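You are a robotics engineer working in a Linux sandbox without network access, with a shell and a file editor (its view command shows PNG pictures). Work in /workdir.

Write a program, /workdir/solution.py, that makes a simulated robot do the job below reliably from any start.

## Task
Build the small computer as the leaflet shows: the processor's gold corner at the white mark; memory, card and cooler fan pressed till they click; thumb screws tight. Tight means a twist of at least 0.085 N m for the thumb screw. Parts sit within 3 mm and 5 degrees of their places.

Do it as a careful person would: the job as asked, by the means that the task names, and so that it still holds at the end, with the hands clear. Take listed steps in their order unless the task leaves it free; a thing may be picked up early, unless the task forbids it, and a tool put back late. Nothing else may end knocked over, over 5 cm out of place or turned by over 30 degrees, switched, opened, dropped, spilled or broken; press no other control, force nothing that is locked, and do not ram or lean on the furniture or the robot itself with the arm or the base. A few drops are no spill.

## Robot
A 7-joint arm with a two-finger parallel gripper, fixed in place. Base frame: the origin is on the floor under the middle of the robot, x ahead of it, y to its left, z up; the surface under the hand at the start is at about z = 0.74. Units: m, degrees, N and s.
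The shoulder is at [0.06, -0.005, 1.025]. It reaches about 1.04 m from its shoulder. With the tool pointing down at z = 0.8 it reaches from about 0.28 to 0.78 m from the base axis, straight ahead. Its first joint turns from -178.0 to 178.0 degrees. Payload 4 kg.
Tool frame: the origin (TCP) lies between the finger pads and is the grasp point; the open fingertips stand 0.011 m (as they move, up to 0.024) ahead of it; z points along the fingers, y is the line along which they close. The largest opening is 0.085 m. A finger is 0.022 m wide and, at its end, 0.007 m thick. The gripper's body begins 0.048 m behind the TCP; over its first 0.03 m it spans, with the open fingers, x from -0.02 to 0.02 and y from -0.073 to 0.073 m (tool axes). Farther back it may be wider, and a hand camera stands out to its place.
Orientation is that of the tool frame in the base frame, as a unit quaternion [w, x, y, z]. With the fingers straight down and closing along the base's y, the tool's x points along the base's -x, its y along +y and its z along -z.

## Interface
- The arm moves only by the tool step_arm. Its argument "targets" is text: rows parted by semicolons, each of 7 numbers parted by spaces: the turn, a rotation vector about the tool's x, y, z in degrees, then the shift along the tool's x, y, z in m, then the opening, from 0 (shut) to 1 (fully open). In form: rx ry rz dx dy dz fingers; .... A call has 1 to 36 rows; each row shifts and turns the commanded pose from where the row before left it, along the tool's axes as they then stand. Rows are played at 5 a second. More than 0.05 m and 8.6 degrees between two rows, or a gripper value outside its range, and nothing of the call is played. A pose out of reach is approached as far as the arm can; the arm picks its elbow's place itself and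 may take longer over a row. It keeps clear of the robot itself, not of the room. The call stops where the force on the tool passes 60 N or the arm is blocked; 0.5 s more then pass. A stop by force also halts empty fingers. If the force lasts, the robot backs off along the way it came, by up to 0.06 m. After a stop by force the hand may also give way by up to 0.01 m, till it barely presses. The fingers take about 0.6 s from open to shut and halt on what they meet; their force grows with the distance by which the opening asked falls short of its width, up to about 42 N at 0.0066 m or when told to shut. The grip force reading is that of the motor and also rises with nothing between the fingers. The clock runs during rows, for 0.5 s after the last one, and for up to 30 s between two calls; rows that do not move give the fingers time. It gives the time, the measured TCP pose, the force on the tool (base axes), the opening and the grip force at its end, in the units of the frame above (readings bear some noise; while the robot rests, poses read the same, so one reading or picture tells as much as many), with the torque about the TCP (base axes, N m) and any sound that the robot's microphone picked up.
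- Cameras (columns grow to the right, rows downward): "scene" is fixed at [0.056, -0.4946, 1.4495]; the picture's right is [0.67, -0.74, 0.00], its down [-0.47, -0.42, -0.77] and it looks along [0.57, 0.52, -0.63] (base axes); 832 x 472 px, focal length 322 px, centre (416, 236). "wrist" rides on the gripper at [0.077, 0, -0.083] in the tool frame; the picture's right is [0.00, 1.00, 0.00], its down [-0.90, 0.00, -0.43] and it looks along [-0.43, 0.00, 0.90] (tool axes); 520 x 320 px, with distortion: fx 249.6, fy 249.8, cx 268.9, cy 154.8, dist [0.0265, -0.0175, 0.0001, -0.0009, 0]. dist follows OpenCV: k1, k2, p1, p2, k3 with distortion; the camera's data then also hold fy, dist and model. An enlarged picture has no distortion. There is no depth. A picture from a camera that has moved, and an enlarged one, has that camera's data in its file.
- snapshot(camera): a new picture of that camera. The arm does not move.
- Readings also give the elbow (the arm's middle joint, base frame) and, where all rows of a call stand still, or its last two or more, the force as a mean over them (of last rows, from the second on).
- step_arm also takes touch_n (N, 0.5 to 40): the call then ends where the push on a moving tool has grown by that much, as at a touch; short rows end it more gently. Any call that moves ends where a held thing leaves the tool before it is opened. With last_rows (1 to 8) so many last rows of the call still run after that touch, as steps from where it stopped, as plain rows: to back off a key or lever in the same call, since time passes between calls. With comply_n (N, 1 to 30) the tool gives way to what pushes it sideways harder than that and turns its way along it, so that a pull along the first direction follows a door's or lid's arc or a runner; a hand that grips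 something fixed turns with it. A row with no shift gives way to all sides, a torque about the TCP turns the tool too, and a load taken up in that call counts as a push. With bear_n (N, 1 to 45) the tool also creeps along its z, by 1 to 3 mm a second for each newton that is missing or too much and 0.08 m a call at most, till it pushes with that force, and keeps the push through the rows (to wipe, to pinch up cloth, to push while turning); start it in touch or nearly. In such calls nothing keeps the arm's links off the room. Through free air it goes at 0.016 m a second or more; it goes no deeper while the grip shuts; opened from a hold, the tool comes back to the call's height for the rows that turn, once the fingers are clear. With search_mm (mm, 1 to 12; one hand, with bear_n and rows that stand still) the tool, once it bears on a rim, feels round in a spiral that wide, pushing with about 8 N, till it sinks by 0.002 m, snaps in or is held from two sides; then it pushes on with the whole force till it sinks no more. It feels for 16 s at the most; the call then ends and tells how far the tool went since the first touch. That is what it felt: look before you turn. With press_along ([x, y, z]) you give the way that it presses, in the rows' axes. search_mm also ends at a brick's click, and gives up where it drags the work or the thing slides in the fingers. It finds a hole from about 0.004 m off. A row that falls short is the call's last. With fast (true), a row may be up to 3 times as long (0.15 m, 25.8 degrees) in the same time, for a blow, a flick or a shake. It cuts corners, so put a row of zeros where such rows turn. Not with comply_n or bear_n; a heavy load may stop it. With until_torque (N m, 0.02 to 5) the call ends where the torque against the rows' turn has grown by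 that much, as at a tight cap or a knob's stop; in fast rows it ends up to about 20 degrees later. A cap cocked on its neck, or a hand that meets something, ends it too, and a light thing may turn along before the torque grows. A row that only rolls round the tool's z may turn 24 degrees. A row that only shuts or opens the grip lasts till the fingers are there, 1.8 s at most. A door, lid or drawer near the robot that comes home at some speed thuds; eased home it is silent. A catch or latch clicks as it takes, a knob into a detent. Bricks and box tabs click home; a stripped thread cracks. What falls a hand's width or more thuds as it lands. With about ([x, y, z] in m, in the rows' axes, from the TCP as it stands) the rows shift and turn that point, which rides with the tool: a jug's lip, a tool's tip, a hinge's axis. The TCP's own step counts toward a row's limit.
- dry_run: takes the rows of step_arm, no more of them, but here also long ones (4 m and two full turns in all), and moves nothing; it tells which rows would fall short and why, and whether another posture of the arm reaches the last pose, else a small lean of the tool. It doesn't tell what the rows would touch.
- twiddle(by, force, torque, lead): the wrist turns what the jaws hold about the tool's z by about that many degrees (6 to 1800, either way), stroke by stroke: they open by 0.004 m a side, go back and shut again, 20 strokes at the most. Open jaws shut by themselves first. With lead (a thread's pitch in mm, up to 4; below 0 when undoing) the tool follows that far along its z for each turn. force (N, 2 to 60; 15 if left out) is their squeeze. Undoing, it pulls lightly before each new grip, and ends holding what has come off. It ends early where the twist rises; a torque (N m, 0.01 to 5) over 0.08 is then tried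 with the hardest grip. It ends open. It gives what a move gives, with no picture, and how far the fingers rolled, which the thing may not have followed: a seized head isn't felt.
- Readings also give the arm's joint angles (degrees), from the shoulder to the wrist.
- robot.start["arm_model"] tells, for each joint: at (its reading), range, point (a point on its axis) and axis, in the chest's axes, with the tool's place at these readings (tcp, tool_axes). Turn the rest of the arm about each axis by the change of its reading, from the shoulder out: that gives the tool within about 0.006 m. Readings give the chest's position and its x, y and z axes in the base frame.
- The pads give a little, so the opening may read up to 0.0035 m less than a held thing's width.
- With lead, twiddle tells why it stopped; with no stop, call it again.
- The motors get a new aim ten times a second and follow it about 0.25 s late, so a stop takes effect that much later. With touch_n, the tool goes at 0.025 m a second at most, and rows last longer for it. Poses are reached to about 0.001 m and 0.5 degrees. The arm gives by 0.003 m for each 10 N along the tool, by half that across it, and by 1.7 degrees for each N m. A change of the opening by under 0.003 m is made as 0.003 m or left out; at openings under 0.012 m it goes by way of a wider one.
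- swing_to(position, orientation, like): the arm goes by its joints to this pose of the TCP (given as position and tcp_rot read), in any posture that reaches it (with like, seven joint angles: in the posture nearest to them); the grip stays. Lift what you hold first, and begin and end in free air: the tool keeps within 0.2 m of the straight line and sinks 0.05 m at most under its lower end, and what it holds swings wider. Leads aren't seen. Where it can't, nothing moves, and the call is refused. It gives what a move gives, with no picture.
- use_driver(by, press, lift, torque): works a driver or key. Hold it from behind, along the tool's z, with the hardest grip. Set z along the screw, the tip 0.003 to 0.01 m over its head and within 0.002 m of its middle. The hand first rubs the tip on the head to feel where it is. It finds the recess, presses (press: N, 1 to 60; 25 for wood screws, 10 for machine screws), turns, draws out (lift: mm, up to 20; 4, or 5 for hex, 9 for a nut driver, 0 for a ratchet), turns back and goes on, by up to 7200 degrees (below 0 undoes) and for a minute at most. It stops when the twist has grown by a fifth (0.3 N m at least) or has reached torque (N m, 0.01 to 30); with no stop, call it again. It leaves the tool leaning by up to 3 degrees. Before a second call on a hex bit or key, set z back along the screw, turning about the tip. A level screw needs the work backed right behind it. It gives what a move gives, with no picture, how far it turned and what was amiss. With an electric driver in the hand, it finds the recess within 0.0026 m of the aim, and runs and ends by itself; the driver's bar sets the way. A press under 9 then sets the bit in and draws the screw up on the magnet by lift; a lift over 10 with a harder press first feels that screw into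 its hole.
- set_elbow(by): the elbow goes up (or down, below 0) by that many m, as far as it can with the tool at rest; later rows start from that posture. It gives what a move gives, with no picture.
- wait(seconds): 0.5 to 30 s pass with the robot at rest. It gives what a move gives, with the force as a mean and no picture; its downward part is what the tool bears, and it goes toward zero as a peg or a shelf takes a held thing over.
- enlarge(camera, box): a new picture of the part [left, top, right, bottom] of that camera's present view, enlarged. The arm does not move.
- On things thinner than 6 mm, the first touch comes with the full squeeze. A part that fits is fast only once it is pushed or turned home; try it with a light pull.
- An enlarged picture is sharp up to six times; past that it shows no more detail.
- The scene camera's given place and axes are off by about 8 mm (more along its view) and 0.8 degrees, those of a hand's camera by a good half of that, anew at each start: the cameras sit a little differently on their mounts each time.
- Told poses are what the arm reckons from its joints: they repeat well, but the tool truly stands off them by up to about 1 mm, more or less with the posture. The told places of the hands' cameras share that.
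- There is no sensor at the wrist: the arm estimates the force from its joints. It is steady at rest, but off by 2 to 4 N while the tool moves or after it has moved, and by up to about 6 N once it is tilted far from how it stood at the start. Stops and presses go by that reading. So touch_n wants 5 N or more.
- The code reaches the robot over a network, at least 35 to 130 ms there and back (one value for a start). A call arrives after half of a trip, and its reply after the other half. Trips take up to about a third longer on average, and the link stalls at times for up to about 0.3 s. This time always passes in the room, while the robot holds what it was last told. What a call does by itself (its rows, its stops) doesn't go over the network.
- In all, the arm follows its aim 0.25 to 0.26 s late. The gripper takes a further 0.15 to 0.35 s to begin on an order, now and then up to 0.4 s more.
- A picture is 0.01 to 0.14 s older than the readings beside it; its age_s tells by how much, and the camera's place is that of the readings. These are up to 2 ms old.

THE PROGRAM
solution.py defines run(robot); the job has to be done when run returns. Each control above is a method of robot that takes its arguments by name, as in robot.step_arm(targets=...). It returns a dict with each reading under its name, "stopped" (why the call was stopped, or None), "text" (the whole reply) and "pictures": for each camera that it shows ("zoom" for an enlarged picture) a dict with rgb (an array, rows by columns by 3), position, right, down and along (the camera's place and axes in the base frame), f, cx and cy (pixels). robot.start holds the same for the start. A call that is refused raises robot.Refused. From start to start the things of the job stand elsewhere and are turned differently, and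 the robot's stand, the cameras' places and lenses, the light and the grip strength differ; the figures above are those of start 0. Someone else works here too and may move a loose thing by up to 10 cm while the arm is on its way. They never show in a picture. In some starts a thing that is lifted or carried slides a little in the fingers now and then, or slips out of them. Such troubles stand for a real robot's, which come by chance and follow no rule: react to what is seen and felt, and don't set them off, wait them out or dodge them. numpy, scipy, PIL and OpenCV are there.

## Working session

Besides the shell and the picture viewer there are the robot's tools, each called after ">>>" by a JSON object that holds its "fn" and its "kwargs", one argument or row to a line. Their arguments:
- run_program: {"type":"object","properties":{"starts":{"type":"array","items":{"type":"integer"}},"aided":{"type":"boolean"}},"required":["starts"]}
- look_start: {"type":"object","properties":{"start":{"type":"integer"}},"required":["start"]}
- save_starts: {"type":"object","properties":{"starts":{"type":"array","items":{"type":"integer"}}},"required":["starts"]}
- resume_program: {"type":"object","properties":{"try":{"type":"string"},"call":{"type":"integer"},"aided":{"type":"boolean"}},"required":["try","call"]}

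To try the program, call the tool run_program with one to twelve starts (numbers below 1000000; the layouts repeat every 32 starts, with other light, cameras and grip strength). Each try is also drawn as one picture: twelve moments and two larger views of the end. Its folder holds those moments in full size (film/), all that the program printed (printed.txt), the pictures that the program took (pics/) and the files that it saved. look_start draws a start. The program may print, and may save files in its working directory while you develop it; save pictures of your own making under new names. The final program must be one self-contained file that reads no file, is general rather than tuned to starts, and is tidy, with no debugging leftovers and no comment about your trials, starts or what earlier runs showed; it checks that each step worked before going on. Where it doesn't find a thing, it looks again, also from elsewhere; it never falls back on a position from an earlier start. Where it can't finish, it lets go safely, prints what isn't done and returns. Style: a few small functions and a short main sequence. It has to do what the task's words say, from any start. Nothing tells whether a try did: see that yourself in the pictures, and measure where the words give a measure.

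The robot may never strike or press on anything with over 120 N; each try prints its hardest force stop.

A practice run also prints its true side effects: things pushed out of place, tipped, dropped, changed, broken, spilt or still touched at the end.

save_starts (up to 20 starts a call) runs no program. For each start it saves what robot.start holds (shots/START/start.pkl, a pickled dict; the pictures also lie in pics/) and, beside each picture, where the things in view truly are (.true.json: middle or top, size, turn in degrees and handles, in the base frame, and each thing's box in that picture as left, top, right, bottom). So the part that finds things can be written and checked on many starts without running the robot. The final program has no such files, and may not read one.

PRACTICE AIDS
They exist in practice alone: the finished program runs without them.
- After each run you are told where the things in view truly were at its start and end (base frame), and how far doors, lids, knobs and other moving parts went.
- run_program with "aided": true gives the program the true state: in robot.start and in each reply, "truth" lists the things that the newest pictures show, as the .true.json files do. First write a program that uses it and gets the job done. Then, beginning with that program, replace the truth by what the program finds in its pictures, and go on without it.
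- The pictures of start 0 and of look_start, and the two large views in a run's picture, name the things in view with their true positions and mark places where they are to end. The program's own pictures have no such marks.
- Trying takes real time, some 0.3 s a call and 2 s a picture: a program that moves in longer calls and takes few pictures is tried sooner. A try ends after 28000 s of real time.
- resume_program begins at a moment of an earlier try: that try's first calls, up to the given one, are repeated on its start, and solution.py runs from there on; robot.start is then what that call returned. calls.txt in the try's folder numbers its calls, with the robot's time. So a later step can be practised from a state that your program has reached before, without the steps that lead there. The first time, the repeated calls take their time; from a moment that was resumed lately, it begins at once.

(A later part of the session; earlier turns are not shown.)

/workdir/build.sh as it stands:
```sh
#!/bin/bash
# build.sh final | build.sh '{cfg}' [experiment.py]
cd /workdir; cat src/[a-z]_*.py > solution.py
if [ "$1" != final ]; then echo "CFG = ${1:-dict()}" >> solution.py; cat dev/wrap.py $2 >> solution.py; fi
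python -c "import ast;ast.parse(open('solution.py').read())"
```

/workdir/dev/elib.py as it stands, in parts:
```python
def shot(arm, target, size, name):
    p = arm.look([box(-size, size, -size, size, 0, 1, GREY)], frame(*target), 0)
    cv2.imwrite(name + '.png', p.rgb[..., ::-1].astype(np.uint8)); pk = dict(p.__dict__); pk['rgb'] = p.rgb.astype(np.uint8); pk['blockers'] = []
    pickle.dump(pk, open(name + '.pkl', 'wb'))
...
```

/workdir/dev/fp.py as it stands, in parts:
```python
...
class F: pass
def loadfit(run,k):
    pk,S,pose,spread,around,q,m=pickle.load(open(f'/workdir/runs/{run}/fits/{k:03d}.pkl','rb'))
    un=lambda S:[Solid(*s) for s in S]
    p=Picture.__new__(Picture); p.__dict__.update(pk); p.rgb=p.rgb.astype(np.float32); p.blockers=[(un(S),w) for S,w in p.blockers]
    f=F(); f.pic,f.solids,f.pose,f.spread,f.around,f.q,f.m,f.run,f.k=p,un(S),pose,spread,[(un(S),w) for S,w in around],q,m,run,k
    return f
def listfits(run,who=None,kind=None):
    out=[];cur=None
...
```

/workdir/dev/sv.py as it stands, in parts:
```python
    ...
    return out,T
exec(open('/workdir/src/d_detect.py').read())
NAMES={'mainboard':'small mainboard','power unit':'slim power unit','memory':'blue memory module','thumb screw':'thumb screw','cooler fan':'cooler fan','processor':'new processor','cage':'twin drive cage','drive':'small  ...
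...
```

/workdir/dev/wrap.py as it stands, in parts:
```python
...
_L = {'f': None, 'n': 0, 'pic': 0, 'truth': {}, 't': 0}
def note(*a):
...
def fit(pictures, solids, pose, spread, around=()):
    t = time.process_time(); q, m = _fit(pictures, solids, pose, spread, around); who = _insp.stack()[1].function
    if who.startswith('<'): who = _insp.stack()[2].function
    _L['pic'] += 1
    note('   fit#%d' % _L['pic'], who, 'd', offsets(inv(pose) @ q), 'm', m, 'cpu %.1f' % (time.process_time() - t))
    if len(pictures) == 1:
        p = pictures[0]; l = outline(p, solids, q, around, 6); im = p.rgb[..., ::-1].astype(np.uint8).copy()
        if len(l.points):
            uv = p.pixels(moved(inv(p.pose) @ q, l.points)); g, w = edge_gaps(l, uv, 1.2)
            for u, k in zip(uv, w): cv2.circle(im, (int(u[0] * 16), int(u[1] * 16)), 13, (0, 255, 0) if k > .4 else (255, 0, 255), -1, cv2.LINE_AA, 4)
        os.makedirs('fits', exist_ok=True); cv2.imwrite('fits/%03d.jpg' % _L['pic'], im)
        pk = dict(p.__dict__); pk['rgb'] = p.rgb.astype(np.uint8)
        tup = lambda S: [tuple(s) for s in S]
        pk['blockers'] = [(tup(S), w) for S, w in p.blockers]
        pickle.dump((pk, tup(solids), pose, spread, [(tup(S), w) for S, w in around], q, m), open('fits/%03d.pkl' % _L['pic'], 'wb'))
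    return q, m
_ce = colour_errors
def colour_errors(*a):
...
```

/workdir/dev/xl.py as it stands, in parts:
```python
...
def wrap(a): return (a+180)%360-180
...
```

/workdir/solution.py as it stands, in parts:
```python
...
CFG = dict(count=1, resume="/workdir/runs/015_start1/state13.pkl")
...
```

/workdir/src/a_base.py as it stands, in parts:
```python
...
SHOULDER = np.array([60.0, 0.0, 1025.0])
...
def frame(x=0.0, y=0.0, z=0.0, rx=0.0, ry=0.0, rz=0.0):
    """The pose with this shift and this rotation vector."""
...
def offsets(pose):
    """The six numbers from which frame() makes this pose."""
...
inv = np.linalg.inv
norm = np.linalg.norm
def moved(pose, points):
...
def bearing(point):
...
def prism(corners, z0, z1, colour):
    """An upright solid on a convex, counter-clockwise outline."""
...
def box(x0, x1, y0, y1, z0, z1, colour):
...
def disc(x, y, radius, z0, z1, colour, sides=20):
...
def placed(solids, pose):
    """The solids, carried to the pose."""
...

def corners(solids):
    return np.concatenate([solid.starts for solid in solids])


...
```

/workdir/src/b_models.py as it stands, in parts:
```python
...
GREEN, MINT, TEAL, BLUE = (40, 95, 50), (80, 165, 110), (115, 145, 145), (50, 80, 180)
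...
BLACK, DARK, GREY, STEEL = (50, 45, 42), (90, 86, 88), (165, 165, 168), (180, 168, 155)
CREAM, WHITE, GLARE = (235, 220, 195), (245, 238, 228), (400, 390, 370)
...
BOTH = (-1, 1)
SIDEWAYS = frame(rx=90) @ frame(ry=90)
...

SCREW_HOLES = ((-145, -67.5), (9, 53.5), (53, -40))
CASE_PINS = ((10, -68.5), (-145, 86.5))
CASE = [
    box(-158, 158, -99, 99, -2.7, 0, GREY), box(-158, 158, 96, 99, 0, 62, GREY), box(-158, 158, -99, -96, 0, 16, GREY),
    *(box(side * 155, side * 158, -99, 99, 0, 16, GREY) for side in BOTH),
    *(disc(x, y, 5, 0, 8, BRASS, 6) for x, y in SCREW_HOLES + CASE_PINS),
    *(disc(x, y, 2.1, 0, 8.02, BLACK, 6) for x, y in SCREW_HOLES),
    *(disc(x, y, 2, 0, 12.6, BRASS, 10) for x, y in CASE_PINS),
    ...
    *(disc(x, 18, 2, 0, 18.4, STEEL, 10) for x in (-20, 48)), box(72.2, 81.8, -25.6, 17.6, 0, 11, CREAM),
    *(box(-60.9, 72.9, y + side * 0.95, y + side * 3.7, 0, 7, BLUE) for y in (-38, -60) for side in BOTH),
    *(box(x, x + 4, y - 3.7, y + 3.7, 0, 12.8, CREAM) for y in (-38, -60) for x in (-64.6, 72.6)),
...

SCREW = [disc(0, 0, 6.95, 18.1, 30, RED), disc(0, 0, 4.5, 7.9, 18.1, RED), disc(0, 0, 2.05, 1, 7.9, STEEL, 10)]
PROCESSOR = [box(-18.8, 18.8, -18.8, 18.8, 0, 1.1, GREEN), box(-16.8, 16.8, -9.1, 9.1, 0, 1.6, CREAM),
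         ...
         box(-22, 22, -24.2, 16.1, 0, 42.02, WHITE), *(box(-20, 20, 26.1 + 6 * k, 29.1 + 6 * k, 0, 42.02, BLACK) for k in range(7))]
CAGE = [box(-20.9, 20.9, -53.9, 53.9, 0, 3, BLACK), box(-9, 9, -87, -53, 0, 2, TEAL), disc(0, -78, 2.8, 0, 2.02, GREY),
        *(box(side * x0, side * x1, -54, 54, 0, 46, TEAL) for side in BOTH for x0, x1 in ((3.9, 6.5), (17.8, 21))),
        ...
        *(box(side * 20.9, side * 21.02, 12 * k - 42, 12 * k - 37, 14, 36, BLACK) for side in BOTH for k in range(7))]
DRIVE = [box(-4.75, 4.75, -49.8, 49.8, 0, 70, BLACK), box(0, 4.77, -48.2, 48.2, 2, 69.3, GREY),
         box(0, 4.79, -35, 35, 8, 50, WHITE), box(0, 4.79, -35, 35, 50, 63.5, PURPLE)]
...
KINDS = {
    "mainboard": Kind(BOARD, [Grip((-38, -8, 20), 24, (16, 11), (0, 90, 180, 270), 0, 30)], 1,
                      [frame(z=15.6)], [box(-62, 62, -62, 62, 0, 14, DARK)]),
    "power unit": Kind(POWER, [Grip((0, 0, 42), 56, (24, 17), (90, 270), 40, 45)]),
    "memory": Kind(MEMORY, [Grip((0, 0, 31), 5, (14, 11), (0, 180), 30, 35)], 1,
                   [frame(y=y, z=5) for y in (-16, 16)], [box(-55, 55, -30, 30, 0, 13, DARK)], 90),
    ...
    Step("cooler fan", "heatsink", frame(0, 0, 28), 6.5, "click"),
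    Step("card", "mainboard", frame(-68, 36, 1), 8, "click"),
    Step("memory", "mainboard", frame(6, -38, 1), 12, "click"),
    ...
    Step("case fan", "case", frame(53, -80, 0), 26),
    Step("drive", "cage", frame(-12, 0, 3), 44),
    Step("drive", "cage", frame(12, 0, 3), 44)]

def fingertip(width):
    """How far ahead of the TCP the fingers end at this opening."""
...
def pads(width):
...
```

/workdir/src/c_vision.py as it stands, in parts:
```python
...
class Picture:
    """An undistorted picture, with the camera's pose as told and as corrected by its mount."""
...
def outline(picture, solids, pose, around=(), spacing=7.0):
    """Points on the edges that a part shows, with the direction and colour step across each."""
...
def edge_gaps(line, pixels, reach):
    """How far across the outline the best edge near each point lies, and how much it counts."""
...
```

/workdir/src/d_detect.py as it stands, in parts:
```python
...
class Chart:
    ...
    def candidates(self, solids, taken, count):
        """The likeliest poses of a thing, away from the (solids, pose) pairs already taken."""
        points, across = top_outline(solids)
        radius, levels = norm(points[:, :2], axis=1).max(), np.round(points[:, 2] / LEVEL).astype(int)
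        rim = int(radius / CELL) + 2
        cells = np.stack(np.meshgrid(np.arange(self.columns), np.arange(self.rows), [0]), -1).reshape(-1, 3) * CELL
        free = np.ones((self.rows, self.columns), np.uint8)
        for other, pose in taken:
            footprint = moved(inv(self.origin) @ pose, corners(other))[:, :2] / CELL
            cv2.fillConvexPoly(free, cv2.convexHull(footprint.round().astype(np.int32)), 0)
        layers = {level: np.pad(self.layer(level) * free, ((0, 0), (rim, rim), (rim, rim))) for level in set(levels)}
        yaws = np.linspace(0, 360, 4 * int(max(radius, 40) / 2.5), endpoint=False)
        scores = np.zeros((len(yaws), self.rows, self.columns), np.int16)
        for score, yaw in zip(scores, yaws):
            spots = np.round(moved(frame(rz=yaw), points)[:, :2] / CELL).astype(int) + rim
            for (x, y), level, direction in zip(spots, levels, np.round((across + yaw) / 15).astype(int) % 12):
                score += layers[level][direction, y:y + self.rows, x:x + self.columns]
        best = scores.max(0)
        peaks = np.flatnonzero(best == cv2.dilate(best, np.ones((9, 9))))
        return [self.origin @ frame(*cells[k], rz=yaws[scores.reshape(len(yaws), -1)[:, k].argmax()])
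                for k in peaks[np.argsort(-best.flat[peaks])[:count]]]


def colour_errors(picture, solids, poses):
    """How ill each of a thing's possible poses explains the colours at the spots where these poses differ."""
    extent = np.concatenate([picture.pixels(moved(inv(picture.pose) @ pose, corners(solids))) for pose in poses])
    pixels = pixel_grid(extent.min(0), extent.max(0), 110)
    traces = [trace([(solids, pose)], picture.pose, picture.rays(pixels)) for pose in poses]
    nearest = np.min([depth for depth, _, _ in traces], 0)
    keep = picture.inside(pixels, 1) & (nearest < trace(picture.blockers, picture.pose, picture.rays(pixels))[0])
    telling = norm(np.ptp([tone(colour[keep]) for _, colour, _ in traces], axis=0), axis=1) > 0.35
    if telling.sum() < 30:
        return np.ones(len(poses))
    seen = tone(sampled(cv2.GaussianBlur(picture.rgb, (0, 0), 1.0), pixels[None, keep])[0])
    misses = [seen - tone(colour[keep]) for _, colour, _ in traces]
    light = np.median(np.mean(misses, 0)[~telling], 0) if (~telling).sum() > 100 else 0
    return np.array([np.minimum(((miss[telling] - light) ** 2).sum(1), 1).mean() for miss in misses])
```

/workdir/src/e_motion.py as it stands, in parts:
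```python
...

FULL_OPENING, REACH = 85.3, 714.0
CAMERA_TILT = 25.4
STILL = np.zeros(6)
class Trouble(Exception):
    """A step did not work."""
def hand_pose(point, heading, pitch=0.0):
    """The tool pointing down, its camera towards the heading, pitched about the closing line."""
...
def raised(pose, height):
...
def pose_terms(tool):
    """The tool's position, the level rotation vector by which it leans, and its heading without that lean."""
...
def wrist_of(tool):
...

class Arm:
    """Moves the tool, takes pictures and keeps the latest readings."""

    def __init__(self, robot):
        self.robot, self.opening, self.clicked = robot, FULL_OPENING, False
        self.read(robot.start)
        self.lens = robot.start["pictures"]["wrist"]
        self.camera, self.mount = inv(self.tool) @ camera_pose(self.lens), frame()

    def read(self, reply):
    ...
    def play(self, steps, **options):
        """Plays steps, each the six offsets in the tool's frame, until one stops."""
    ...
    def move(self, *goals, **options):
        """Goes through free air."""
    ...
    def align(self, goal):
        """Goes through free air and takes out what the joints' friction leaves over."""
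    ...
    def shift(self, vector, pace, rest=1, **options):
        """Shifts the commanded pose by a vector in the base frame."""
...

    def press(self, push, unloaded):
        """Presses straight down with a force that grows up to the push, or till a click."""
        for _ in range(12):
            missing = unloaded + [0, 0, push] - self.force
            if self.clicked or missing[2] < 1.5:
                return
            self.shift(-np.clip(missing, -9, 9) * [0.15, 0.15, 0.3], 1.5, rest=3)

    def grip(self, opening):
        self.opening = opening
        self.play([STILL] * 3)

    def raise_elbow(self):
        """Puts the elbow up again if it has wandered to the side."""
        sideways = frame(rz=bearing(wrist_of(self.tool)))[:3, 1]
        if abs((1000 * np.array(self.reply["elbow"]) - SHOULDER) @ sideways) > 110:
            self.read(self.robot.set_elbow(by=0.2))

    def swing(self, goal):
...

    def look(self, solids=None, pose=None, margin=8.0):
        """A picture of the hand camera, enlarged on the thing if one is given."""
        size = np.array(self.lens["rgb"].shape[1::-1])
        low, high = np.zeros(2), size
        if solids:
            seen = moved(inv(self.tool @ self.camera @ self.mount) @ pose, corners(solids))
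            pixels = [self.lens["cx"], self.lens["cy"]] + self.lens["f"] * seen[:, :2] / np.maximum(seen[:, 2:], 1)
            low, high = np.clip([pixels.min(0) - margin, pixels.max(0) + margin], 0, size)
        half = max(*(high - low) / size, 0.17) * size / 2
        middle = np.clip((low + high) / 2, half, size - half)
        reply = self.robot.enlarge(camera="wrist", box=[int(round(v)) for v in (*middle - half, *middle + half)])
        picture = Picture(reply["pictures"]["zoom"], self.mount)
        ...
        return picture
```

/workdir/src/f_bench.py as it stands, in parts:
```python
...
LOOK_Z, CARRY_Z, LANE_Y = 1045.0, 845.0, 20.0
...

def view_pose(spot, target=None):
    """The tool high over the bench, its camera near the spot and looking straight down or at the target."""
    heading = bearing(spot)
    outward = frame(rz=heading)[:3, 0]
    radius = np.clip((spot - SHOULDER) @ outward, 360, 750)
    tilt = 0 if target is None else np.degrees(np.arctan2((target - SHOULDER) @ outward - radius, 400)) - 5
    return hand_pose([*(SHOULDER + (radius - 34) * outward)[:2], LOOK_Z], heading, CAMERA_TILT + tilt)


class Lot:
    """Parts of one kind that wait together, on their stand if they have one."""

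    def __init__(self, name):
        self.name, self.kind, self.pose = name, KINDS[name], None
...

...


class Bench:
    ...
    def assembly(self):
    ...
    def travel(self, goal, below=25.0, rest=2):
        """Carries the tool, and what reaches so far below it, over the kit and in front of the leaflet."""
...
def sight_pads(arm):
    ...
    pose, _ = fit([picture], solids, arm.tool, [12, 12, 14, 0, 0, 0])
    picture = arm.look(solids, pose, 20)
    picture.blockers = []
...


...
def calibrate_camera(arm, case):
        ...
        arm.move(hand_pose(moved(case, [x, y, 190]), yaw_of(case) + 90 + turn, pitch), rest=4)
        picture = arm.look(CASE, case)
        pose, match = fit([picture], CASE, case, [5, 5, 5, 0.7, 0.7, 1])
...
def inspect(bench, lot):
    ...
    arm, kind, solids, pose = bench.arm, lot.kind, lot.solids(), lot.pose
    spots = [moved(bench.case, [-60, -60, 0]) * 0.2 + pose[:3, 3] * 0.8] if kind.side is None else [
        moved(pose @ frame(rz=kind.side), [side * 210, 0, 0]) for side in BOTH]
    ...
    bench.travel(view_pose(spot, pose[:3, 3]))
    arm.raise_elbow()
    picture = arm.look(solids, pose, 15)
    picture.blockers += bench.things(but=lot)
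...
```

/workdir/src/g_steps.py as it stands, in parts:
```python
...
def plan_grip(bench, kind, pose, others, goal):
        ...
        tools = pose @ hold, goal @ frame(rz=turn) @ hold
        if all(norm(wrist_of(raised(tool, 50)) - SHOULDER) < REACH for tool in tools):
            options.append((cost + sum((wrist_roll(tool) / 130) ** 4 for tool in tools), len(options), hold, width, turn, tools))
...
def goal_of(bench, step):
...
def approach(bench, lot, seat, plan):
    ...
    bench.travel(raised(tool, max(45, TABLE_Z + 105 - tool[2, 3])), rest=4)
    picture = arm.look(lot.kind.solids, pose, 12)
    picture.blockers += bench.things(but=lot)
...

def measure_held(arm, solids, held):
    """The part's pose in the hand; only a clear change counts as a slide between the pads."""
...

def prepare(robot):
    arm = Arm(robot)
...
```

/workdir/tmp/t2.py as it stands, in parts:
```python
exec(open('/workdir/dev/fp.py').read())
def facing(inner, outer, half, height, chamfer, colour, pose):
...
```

```bash
cd /workdir && python - <<'EOF'
import re
def sub(f,a,b,n=1):
    s=open(f).read(); assert a in s,(f,a); open(f,'w').write(s.replace(a,b) if n==0 else s.replace(a,b,n))
f='src/b_models.py'
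sub(f,'''SCREW_HOLES = (''','''def funnel(pose, inner, outer, length, height, chamfer, colour):
    """Two walls along the pose's x, bevelled towards the gap between them."""
    shape = [(inner, 0), (outer, 0), (outer, height), (inner + chamfer, height), (inner, height - chamfer)]
    return [solid for turn in (0, 180)
            for solid in placed([prism(shape, -length, length, colour)], pose @ frame(rz=turn) @ SIDEWAYS)]


def slot(pose, length, post_height, colour):
    return [*funnel(pose, 1, 3.65, length, 7.4, 1.2, colour),
            *funnel(pose @ frame(rz=90), length, length + 3.6, 3.65, post_height, 1.55, CREAM)]


SCREW_HOLES = (''')
s=open(f).read()
a=s.index("    *(box(-60.9, 72.9"); b=s.index("SCREW = [")
s=s[:a]+'''    *slot(frame(6, -38), 66.95, 12.9, BLUE), *slot(frame(6, -60), 66.95, 12.9, BLUE), *slot(frame(-68, 36, rz=90), 22.6, 8.9, CREAM)]

'''+s[b:]
a=s.index("CAGE = ["); b=s.index("DRIVE = [")
s=s[:a]+'''CAGE = [box(-20.9, 20.9, -53.9, 53.9, 0, 3, BLACK), box(-9, 9, -87.3, -53, 0, 2, TEAL), disc(0, -78, 2.8, 0, 2.02, GREY),
        *funnel(frame(), 50.8, 54.1, 17.9, 46, 1.55, TEAL),
        *(wall for x in (-12.5, 12.5) for wall in funnel(frame(x, rz=90), 5.35, 8.55, 54.05, 46, 1.55, TEAL)),
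        *(box(side * 21, side * 21.1, 12 * k - 42.1, 12 * k - 37.1, 13.8, 35.9, BLACK) for side in BOTH for k in range(7))]
'''+s[b:]
s=s.replace('frame(-12, 0, 3), 44','frame(-12.5, 0, 3), 43').replace('frame(12, 0, 3), 44','frame(12.5, 0, 3), 43').replace('frame(-68, 36, 1), 8','frame(-68, 37.8, 1), 8')
open(f,'w').write(s)

f='src/e_motion.py'
sub(f,'''FULL_OPENING, REACH = 85.3, 714.0''','''FULL_OPENING, UPPER_ARM, FOREARM = 85.3, 420.8, 314.4''')
sub(f,'''class Arm:''','''def reachable(tool):
    """Whether the arm takes this pose with the elbow up and some room left in its joints."""
    wrist = wrist_of(tool) - SHOULDER
    span = norm(wrist)
    if not 270 < span < UPPER_ARM + FOREARM - 8:
        return False
    slope = np.arcsin(wrist[2] / span) - np.arccos((span ** 2 + FOREARM ** 2 - UPPER_ARM ** 2) / (2 * span * FOREARM))
    forearm = np.r_[np.cos(slope) * wrist[:2] / norm(wrist[:2]), np.sin(slope)]
    return forearm @ tool[:3, 2] > np.cos(np.radians(110))


class Arm:''')
s=open(f).read()
a=s.index("    def press("); b=s.index("    def grip(")
s=s[:a]+'''    def press(self, push, unloaded):
        """Presses straight down with a force that grows up to the push; ends at a click or once the tool sinks."""
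        start = self.tool[2, 3]
        for _ in range(12):
            missing = unloaded + [0, 0, push] - self.force
            if self.clicked or missing[2] < 1.5 or self.tool[2, 3] < start - 3:
                return
            self.shift(-np.clip(missing, -12, 12) * [0.2, 0.2, 0.35], 2.0, rest=3)

    def relax(self, unloaded):
        """Takes the load off the tool, which stays where it is."""
        for _ in range(4):
            load = self.force - unloaded
            if norm(load) < 4:
                return
            self.shift(load * [0.2, 0.2, 0.45], 4.0, rest=3)

'''+s[b:]
a=s.index("    def look("); b=s.index("        half = max(")
s=s[:a]+'''    def look(self, points=None, margin=8.0):
        """A picture of the hand camera, enlarged on the points if there are any."""
        size = np.array(self.lens["rgb"].shape[1::-1])
        low, high = np.zeros(2), size
        if points is not None:
            seen = moved(inv(self.tool @ self.camera @ self.mount), points)
            pixels = [self.lens["cx"], self.lens["cy"]] + self.lens["f"] * seen[:, :2] / np.maximum(seen[:, 2:], 1)
            low, high = np.clip([pixels.min(0) - margin, pixels.max(0) + margin], 0, size)
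'''+s[b:]
open(f,'w').write(s)

f='src/a_base.py'
sub(f,'''def corners(solids):
    return np.concatenate([solid.starts for solid in solids])''','''def corners(solids, pose=np.eye(4)):
    return moved(pose, np.concatenate([solid.starts for solid in solids]))''')
f='src/d_detect.py'
sub(f,'moved(inv(self.origin) @ pose, corners(other))','corners(other, inv(self.origin) @ pose)')
sub(f,'moved(inv(picture.pose) @ pose, corners(solids))','corners(solids, inv(picture.pose) @ pose)')
sub(f,'axis=1) > 0.35','axis=1) > 0.25')
f='src/f_bench.py'
sub(f,'arm.look(solids, pose, 20)','arm.look(corners(solids, pose), 20)')
sub(f,'arm.look(CASE, case)','arm.look(corners(CASE, case))',0)
sub(f,'arm.look(solids, pose, 15)','arm.look(corners(solids, pose), 15)')
s=open(f).read()
a=s.index("def view_pose("); b=s.index("class Lot")
s=s[:a]+'''def view_pose(spot, target=None):
    """The tool high over the bench, its camera near the spot and looking straight down or towards the target."""
    heading = bearing(spot)
    outward = frame(rz=heading)[:3, 0]
    for radius in np.arange(np.clip((spot - SHOULDER) @ outward, 350, 750), 340, -10):
        tilt = 0 if target is None else np.degrees(np.arctan2((target - SHOULDER) @ outward - radius, 400)) - 5
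        tool = hand_pose([*(SHOULDER + (radius - 34) * outward)[:2], LOOK_Z], heading, CAMERA_TILT + np.clip(tilt, -14, 15))
        if reachable(tool):
            break
    return tool


'''+s[b:]
a=s.index("    spots = [moved(bench.case, [-60"); b=s.index("    arm.raise_elbow()\n    picture = arm.look(corners(solids")
s=s[:a]+'''    if kind.side is None:
        view = view_pose(moved(bench.case, [-60, -60, 0]) * 0.2 + pose[:3, 3] * 0.8, pose[:3, 3])
    else:
        face = pose @ frame(rz=kind.side)
        view = min((view_pose(moved(face, [side * 180, 0, 0]), pose[:3, 3]) for side in BOTH), key=lambda tool: (
            abs((inv(face) @ tool @ arm.camera)[0, 3]) < 110, norm(tool[:3, 3] - moved(bench.case, [100, -100, 0]))))
    arm.opening = FULL_OPENING
    bench.travel(view)
'''+s[b:]
open(f,'w').write(s)

f='src/g_steps.py'
sub(f,'all(norm(wrist_of(raised(tool, 50)) - SHOULDER) < REACH for tool in tools)','all(reachable(raised(tool, height)) for tool in tools for height in (0, 105))')
sub(f,'arm.look(lot.kind.solids, pose, 12)','arm.look(corners(lot.kind.solids, pose), 12)')
s=open(f).read()
a=s.index("def measure_held("); b=s.index("def prepare(")
s=s[:a]+'''def closeups(arm, solids, pose):
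    """A picture of a part as a whole, and one of each of its ends."""
    whole = arm.look(corners(solids, pose), 20)
    points = moved(pose, outline(whole, solids, pose).points)
    rows = whole.pixels(moved(inv(whole.pose), points))[:, 1]
    return [whole, *(arm.look(points[abs(rows - end) <= 0.25 * np.ptp(rows)], 12) for end in (rows.min(), rows.max()))]


def measure_held(bench, solids, held):
    """The part's pose in the hand; only a clear change counts as a slide between the pads."""
    arm, around = bench.arm, [(bench.assembly(), bench.case)]
    pictures, inside = closeups(arm, solids, arm.tool @ held), placed(solids, held)
    steady, match = fit(pictures, inside, arm.tool, [1.2, 0.6, 0, 0, 0, 0], around)
    slid, better = fit(pictures, inside, arm.tool, [3, 0.6, 4, 0, 4, 0], around)
    if better > match + 0.15:
        steady, match = slid, better
    return inv(arm.tool) @ steady @ held, match


def measure_case(bench, step, blockers=()):
    """Corrects the poses of the case and of the step's host by a picture of what is built round the step's place."""
    picture = bench.arm.look(corners([box(-90, 90, -90, 90, 0, 1, GREY)], goal_of(bench, step)))
    picture.blockers += blockers
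    pose, match = fit([picture], bench.assembly(), bench.case, [2, 2, 0.5, 0, 0, 0.4])
    if match > 0.35 and len(outline(picture, bench.assembly(), pose).points) > 150:
        bench.case = pose
    if step.host == "cage":
        index = [name for name, _, _ in bench.built].index(step.host)
        name, solids, pose = bench.built[index]
        pose, match = fit([picture], solids, bench.case @ pose, [1, 1, 0, 0, 0, 0.5])
        if match > 0.5:
            bench.built[index] = name, solids, inv(bench.case) @ pose


def tighten(bench):
    arm = bench.arm
    for _ in range(6):
        arm.read(arm.robot.twiddle(by=1800, force=15, torque=0.1, lead=1.0))
        if arm.stopped:
            return


def insert(bench, step, plan, held):
    """Lowers the held part into its place; gives the force that the tool read without a load."""
    arm, solids = bench.arm, KINDS[step.kind].solids
    seated = {"screw": 6.0, "click": 4.0}.get(step.fastening, 1.8)

    def tool_for(height):
        return raised(goal_of(bench, step) @ frame(rz=plan.turn) @ inv(held), height)

    def error():
        return offsets(inv(goal_of(bench, step) @ frame(rz=plan.turn)) @ arm.tool @ held)

    bench.travel(tool_for(step.entry + 20), arm.tool[2, 3] - corners(solids, arm.tool @ held)[:, 2].min(), rest=4)
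    for nudge in ((0, 0), (0, 0), (0.9, 0), (-0.9, 0), (0, 0.9), (0, -0.9)):
        held, match = measure_held(bench, solids, held)
        if match < 0.25:
            raise Trouble("it is not in the hand")
        measure_case(bench, step, [(solids, arm.tool @ held)])
        arm.align(tool_for(step.entry + 2) @ frame(*nudge))
        arm.clicked, unloaded = False, arm.force
        for _ in range(3):
            arm.shift([0, 0, -error()[2] - 2.5], 1.2, rest=2, touch_n=7)
            depth = error()[2]
            note("depth", error())
            if depth > seated and step.fastening == "screw":
                arm.play([STILL] * 4, bear_n=9, search_mm=3, press_along=list(-arm.tool[2, :3]))
            elif depth > seated:
                arm.press(14, unloaded)
            note("then", error())
            if error()[2] < seated:
                return unloaded
            if error()[2] > depth - 1:
                break
        arm.shift([0, 0, step.entry + 20 - error()[2]], 5.0, rest=4)
    raise Trouble("it does not go into its place")


def press_from_above(bench, step, pose):
    """Presses on the top of a part with the shut fingertips till it clicks."""
    arm, grip = bench.arm, KINDS[step.kind].grips[0]
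    top = hand_pose(moved(pose, grip.point), pose_terms(arm.tool)[6]) @ frame(z=-fingertip(0))
    arm.grip(0)
    arm.align(raised(top, 5))
    unloaded = arm.force
    arm.shift([0, 0, -9], 1.2, rest=2, touch_n=6)
    note("top", offsets(inv(top) @ arm.tool))
    arm.press(54, unloaded)
    note("top", offsets(inv(top) @ arm.tool), arm.clicked)
    arm.relax(unloaded)
    arm.shift([0, 0, 25], 5.0)


def place(bench, step, plan, held):
    arm, solids = bench.arm, KINDS[step.kind].solids
    unloaded = insert(bench, step, plan, held)
    if step.fastening == "click":
        arm.press(CFG.get("push", 27), unloaded)
        arm.relax(unloaded)
    if step.fastening == "screw":
        tighten(bench)
    arm.grip(max(plan.width + 4, 13) + 4 * (step.fastening == "screw"))
    arm.shift([0, 0, 25], 5.0)
    if step.fastening == "click" and not arm.clicked:
        press_from_above(bench, step, goal_of(bench, step))
    arm.opening = FULL_OPENING
    arm.move(raised(arm.tool, 45), rest=4)
    measure_case(bench, step, [(solids, goal_of(bench, step) @ frame(rz=plan.turn))])
    goal = goal_of(bench, step) @ frame(rz=plan.turn)
    pictures, around = closeups(arm, solids, goal), [(bench.assembly(), bench.case)]
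    pose, match = fit(pictures, solids, goal, [1.5, 1.5, 0, 0, 0, 1], around)
    note("result", offsets(inv(goal) @ pose), match)
    bench.built.append((step.kind, solids, inv(bench.case) @ pose))


'''+s[b:]
open(f,'w').write(s)

f='dev/wrap.py'
s=open(f).read()
a=s.index("    if len(pictures) == 1:"); b=s.index("    return q, m\n_ce")
s=s[:a]+'''    if who not in ('survey', 'confirm'):
        ims, pks = [], []; tup = lambda S: [tuple(s) for s in S]
        for p in pictures:
            l = outline(p, solids, q, around, 6); im = p.rgb[..., ::-1].astype(np.uint8).copy()
            if len(l.points):
                uv = p.pixels(moved(inv(p.pose) @ q, l.points)); g, w = edge_gaps(l, uv, 1.2)
                for u, k in zip(uv, w): cv2.circle(im, (int(u[0] * 16), int(u[1] * 16)), 13, (0, 255, 0) if k > .4 else (255, 0, 255), -1, cv2.LINE_AA, 4)
            ims.append(cv2.resize(im, (520, 320))); pk = dict(p.__dict__); pk['rgb'] = p.rgb.astype(np.uint8); pk['blockers'] = [(tup(S), w) for S, w in p.blockers]; pks.append(pk)
        os.makedirs('fits', exist_ok=True); cv2.imwrite('fits/%03d.jpg' % _L['pic'], np.hstack(ims))
        pickle.dump((pks, tup(solids), pose, spread, [(tup(S), w) for S, w in around], q, m), open('fits/%03d.pkl' % _L['pic'], 'wb'))
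'''+s[b:]
open(f,'w').write(s)
f='dev/fp.py'
s=open(f).read()
a=s.index("    p=Picture.__new__(Picture); p.__dict__.update(pk); p.rgb=p.rgb.astype(np.float32); p.blockers"); b=s.index("    return f\n")
s=s[:a]+'''    P=[]
    for k1 in (pk if isinstance(pk,list) else [pk]):
        p=Picture.__new__(Picture); p.__dict__.update(k1); p.rgb=p.rgb.astype(np.float32); p.blockers=[(un(S),w) for S,w in p.blockers]; P.append(p)
    f=F(); f.pics,f.pic,f.solids,f.pose,f.spread,f.around,f.q,f.m,f.run,f.k=P,P[0],un(S),pose,spread,[(un(S),w) for S,w in around],q,m,run,k
'''+s[b:]
open(f,'w').write(s)
EOF
sed -i "s/arm.look(\[box(-size, size, -size, size, 0, 1, GREY)\], frame(\*target), 0)/arm.look(corners([box(-size, size, -size, size, 0, 1, GREY)], frame(*target)), 0)/" dev/elib.py
./build.sh 'dict(skip=(1,2,11))'; df -h /workdir | tail -1; du -sh runs
```

```text
/dev/vda        252G  2.6G   79G   4% /
1.1G	runs
```

>>> {"fn": "run_program", "kwargs": {
  "starts": [2,5,7,15],
  "aided": true
}}

```text
start 2: the program ran to its end; ended at 187 s after 113 calls; force stops 0; side effects: none; picture: runs/018_start2/film.png
truly, at the start (base frame, m): small mainboard middle [0.312, 0.593, 0.768], turned -45.0 degrees; new processor middle [0.205, 0.314, 0.756], turned -52.0 degrees; small heatsink middle [0.249, 0.429, 0.757], turned -139.0 degrees; slim power unit middle [0.823, 0.25, 0.761], turned -125.0 degrees; twin drive cage middle [0.701, -0.066, 0.763], turned 36.0 degrees; small hard drive middle [0.727, 0.201, 0.78], turned -76.0 degrees; small hard drive middle [0.735, 0.168, 0.78], turned -76.0 degrees; white case fan middle [0.727, 0.061, 0.77], turned -122.0 degrees; thumb screw middle [0.326, 0.277, 0.763], turned -42.0 degrees; thumb screw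 middle [0.357, 0.249, 0.763], turned -42.0 degrees; thumb screw middle [0.388, 0.221, 0.763], turned -42.0 degrees; cooler fan middle [0.143, 0.527, 0.747], turned 69.0 degrees; blue memory module middle [0.565, 0.09, 0.76], turned -52.0 degrees; blue memory module middle [0.59, 0.11, 0.76], turned -52.0 degrees; network card middle [0.455, 0.08, 0.769], turned -53.0 degrees; card stand middle [0.456, 0.09, 0.746], turned 37.0 degrees
truly, at the end (base frame, m): small mainboard middle [0.427, 0.392, 0.77], turned -45.0 degrees; new processor middle [0.45, 0.395, 0.763], turned -45.0 degrees; small heatsink middle [0.248, 0.43, 0.757], turned -139.0 degrees; slim power unit middle [0.823, 0.25, 0.761], turned -125.0 degrees; twin drive cage middle [0.701, -0.066, 0.763], turned 36.0 degrees; small hard drive middle [0.727, 0.201, 0.78], turned -76.0 degrees; small hard drive middle [0.735, 0.168, 0.78], turned -76.0 degrees; white case fan middle [0.727, 0.061, 0.77], turned -122.0 degrees; thumb screw middle [0.326, 0.277, 0.763], turned -42.0 degrees; thumb screw middle [0.357, 0.249, 0.763], turned -42.0 degrees; thumb screw middle [0.388, 0.221, 0.763], turned -42.0 degrees; cooler fan middle [0.143, 0.527, 0.747], turned 69.0 degrees; blue memory module middle [0.565, 0.09, 0.76], turned -52.0 degrees; blue memory module middle [0.59, 0.11, 0.76], turned -52.0 degrees; network card middle [0.455, 0.08, 0.769], turned -53.0 degrees; processor rest middle [0.205, 0.314, 0.747], turned -52.0 degrees
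EXC Trouble('the arm did not get where it should') step 5

start 5: the program ran to its end; ended at 557 s after 375 calls; force stops 0; side effects: mini ram is still touched; picture: runs/018_start5/film.png
truly, at the start (base frame, m): small mainboard middle [0.293, 0.6, 0.768], turned -49.0 degrees; new processor middle [0.24, 0.268, 0.756], turned -42.0 degrees; small heatsink middle [0.222, 0.447, 0.757], turned 114.0 degrees; slim power unit middle [0.621, 0.174, 0.761], turned -45.0 degrees; twin drive cage middle [0.674, 0.114, 0.763], turned -35.0 degrees; small hard drive middle [0.749, 0.098, 0.78], turned -46.0 degrees; small hard drive middle [0.772, 0.074, 0.78], turned -46.0 degrees; white case fan middle [0.667, -0.09, 0.77], turned 133.0 degrees; thumb screw middle [0.332, 0.264, 0.763], turned -52.0 degrees; thumb screw middle [0.358, 0.231, 0.763], turned -52.0 degrees; thumb screw middle [0.384, 0.198, 0.763], turned -52.0 degrees; cooler fan middle [0.153, 0.519, 0.747], turned 158.0 degrees; blue memory module middle [0.514, 0.029, 0.76], turned -75.0 degrees; blue memory module middle [0.545, 0.037, 0.76], turned -75.0 degrees; network card middle [0.441, 0.126, 0.769], turned -47.0 degrees; processor rest middle [0.24, 0.268, 0.747], turned -42.0 degrees
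truly, at the end (base frame, m): small mainboard middle [0.427, 0.391, 0.77], turned -45.0 degrees; small heatsink middle [0.449, 0.394, 0.782], turned 135.0 degrees; slim power unit middle [0.621, 0.174, 0.761], turned -45.0 degrees; twin drive cage middle [0.674, 0.114, 0.763], turned -35.0 degrees; small hard drive middle [0.749, 0.098, 0.78], turned -46.0 degrees; small hard drive middle [0.772, 0.074, 0.78], turned -46.0 degrees; white case fan middle [0.667, -0.09, 0.77], turned 133.0 degrees; thumb screw middle [0.332, 0.264, 0.763], turned -52.0 degrees; thumb screw middle [0.358, 0.231, 0.763], turned -52.0 degrees; thumb screw middle [0.384, 0.198, 0.763], turned -52.0 degrees; cooler fan middle [0.449, 0.394, 0.801], turned 135.0 degrees; blue memory module middle [0.405, 0.359, 0.799], turned -45.0 degrees; blue memory module middle [0.545, 0.037, 0.76], turned -75.0 degrees; network card middle [0.412, 0.461, 0.785], turned -46.0 degrees; small computer case middle [0.468, 0.336, 0.775], turned -45.0 degrees; screw stand middle [0.358, 0.231, 0.748], turned -52.0 degrees
EXC Trouble('it does not go into its place') step 8

start 7: the program ran to its end; ended at 88 s after 54 calls; force stops 0; side effects: none; picture: runs/018_start7/film.png
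truly, at the start (base frame, m): small mainboard middle [0.289, 0.627, 0.768], turned -41.0 degrees; new processor middle [0.267, 0.325, 0.756], turned -59.0 degrees; small heatsink middle [0.262, 0.451, 0.757], turned 126.0 degrees; slim power unit middle [0.73, -0.054, 0.761], turned 173.0 degrees; twin drive cage middle [0.684, 0.193, 0.763], turned 115.0 degrees; small hard drive middle [0.821, 0.258, 0.78], turned -53.0 degrees; small hard drive middle [0.842, 0.231, 0.78], turned -53.0 degrees; white case fan middle [0.555, 0.016, 0.77], turned -29.0 degrees; thumb screw middle [0.353, 0.279, 0.763], turned -61.0 degrees; thumb screw middle [0.374, 0.243, 0.763], turned -61.0 degrees; thumb screw middle [0.394, 0.206, 0.763], turned -61.0 degrees; cooler fan middle [0.091, 0.518, 0.747], turned 79.0 degrees; blue memory module middle [0.59, 0.062, 0.76], turned -44.0 degrees; blue memory module middle [0.612, 0.085, 0.76], turned -44.0 degrees; network card middle [0.426, 0.15, 0.769], turned -43.0 degrees; card stand middle [0.425, 0.159, 0.746], turned 47.0 degrees
truly, at the end (base frame, m): small mainboard middle [0.354, 0.531, 0.791], turned -31.0 degrees; new processor middle [0.267, 0.325, 0.756], turned -59.0 degrees; small heatsink middle [0.262, 0.451, 0.757], turned 126.0 degrees; slim power unit middle [0.73, -0.054, 0.761], turned 173.0 degrees; twin drive cage middle [0.684, 0.193, 0.763], turned 115.0 degrees; small hard drive middle [0.821, 0.258, 0.78], turned -53.0 degrees; small hard drive middle [0.842, 0.231, 0.78], turned -53.0 degrees; white case fan middle [0.555, 0.016, 0.77], turned -29.0 degrees; thumb screw middle [0.353, 0.279, 0.763], turned -61.0 degrees; thumb screw middle [0.374, 0.243, 0.763], turned -61.0 degrees; thumb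 screw middle [0.394, 0.206, 0.763], turned -61.0 degrees; cooler fan middle [0.091, 0.518, 0.747], turned 79.0 degrees; blue memory module middle [0.59, 0.062, 0.76], turned -44.0 degrees; blue memory module middle [0.612, 0.085, 0.76], turned -44.0 degrees; network card middle [0.426, 0.15, 0.769], turned -43.0 degrees; board rest middle [0.289, 0.627, 0.747], turned -40.0 degrees
EXC Trouble('the arm did not get where it should') step 1

start 15: the program ran to its end; ended at 574 s after 384 calls; force stops 0; side effects: mini ram is still touched; picture: runs/018_start15/film.png
truly, at the start (base frame, m): small mainboard middle [0.177, 0.602, 0.768], turned -33.0 degrees; new processor middle [0.177, 0.384, 0.756], turned -19.0 degrees; small heatsink middle [0.033, 0.502, 0.757], turned 60.0 degrees; slim power unit middle [0.549, 0.271, 0.761], turned 132.0 degrees; twin drive cage middle [0.61, 0.207, 0.763], turned 150.0 degrees; small hard drive middle [0.685, 0.156, 0.78], turned -25.0 degrees; small hard drive middle [0.715, 0.142, 0.78], turned -25.0 degrees; white case fan middle [0.618, 0.066, 0.77], turned -108.0 degrees; thumb screw middle [0.205, 0.294, 0.763], turned -44.0 degrees; thumb screw middle [0.235, 0.265, 0.763], turned -44.0 degrees; thumb screw middle [0.265, 0.236, 0.763], turned -44.0 degrees; cooler fan middle [-0.016, 0.635, 0.747], turned -70.0 degrees; blue memory module middle [0.498, 0.104, 0.76], turned -52.0 degrees; blue memory module middle [0.523, 0.123, 0.76], turned -52.0 degrees; network card middle [0.344, 0.197, 0.769], turned -14.0 degrees; memory stand middle [0.511, 0.114, 0.746], turned -52.0 degrees
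truly, at the end (base frame, m): small mainboard middle [0.356, 0.462, 0.77], turned -45.0 degrees; small heatsink middle [0.379, 0.465, 0.782], turned 135.0 degrees; slim power unit middle [0.549, 0.271, 0.761], turned 132.0 degrees; twin drive cage middle [0.61, 0.207, 0.763], turned 150.0 degrees; small hard drive middle [0.685, 0.156, 0.78], turned -25.0 degrees; small hard drive middle [0.715, 0.142, 0.78], turned -25.0 degrees; white case fan middle [0.618, 0.066, 0.77], turned -108.0 degrees; thumb screw middle [0.205, 0.294, 0.763], turned -44.0 degrees; cooler fan middle [0.378, 0.465, 0.801], turned -135.0 degrees; blue memory module middle [0.332, 0.431, 0.8], turned -45.0 degrees; blue memory module middle [0.523, 0.123, 0.76], turned -52.0 degrees; network card middle [0.341, 0.533, 0.785], turned -46.0 degrees; small computer case middle [0.398, 0.407, 0.775], turned -45.0 degrees; processor rest middle [0.177, 0.385, 0.747], turned -19.0 degrees; screw stand middle [0.235, 0.265, 0.748], turned -44.0 degrees; board rest middle [0.177, 0.602, 0.747], turned -33.0 degrees
EXC Trouble('it does not go into its place') step 8
```

```bash
cd /workdir; echo "--- 7"; tail -32 runs/018_start7/log.txt | grep -v -e '^  File' -e '^    ' | cut -c1-420 | tail -8; echo "--- 2"; grep -v -e '^  File' -e '^    [a-z]' runs/018_start2/log.txt | tail -14 | cut -c1-420; python dev/heldtruth.py 018_start7;  python dev/heldtruth.py 018_start2
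```

```text
--- 7
felt [-0.02 -0.1  -0.02 -0.    0.    0.01]
  c52 83s grip<pick<install 3  [253.9 645.5 784.8] F [-2.3, -1.2, 0.6] M [-0.01, -0.26, 0.0] w 23.9 g 42.5 j3,7 [-22.1, -32.9]  mean force: [-2.14, -0.44, 0.74] | joints allow a turn about the tool's z of: [160.0, -220.0]
  c53 86s shift<pick<install 8  [253.6 645.5 810.6] F [-2.5, -1.0, -4.0] M [0.09, -0.12, -0.09] w 23.9 g 42.8 j3,7 [-22.2, -32.6]  joints allow a turn about the tool's z of: [160.0, -220.0]
  c54 88s go<move<travel 18  [380.1 502.5 875.8] F [-3.0, -0.3, 0.3] M [0.05, -0.36, 0.04] w 0.0 g 31.2 j3,7 [-24.3, -23.8] STOP stopped in row 9: the held thing left the tool; the commanded pose is now the measured one joints allow a turn about the tool's z of: [190.0, -220.0] | stopped in row 9: the held thing left the tool; the commanded pose is now the measured one
Traceback (most recent call last):
<run_path>.Trouble: the arm did not get where it should

END real 84 cpu 18
--- 2
  c110 182s go<move<align 3  [248.7 428.8 773. ] F [1.0, 1.0, 1.7] M [-0.18, 0.03, 0.04] w 66.1 g 0.0 j3,7 [-17.0, -42.0]  mean force: [0.99, 0.86, 1.46] | joints allow a turn about the tool's z of: [200.0, -260.0]
felt [-0.18  0.28  0.02 -0.11 -0.04  0.14]
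  c111 184s grip<pick<install 3  [248.7 429.  773.2] F [1.1, 0.3, 0.7] M [-0.01, 0.06, 0.05] w 54.0 g 43.5 j3,7 [-17.0, -41.8]  mean force: [1.12, 0.53, 1.16] | joints allow a turn about the tool's z of: [200.0, -260.0]
  c112 186s shift<pick<install 8  [248.3 428.5 798.2] F [0.1, 0.2, -2.1] M [0.11, -0.07, -0.17] w 54.0 g 44.1 j3,7 [-18.1, -40.8]  joints allow a turn about the tool's z of: [200.0, -260.0]
  c113 187s go<move<travel 26  [248.8 428.7 877.6] F [-0.6, 1.3, 0.4] M [-0.05, -0.2, -0.02] w 20.0 g 2.3 j3,7 [-21.1, -37.3] STOP stopped in row 5: the held thing left the tool; the commanded pose is now the measured one joints allow a turn about the tool's z of: [200.0, -250.0] | stopped in row 5: the held thing left the tool; the commanded pose is now the measured one
Traceback (most recent call last):
<run_path>.Trouble: the arm did not get where it should

END real 179 cpu 31
mainboard (38 8 -17 t0) (38 9 -17 t0) (-37 11 -85 t18)
mainboard (39 9 -17 t0) (38 9 -18 t0) (38 9 -20 t4) (38 10 -19 t0)
processor (0 -0 -23 t0) (0 0 -23 t0) (0 -1 -22 t0) (0 0 -23 t1)
heatsink (-0 0 -16 t0) (-1 0 -16 t0)
```

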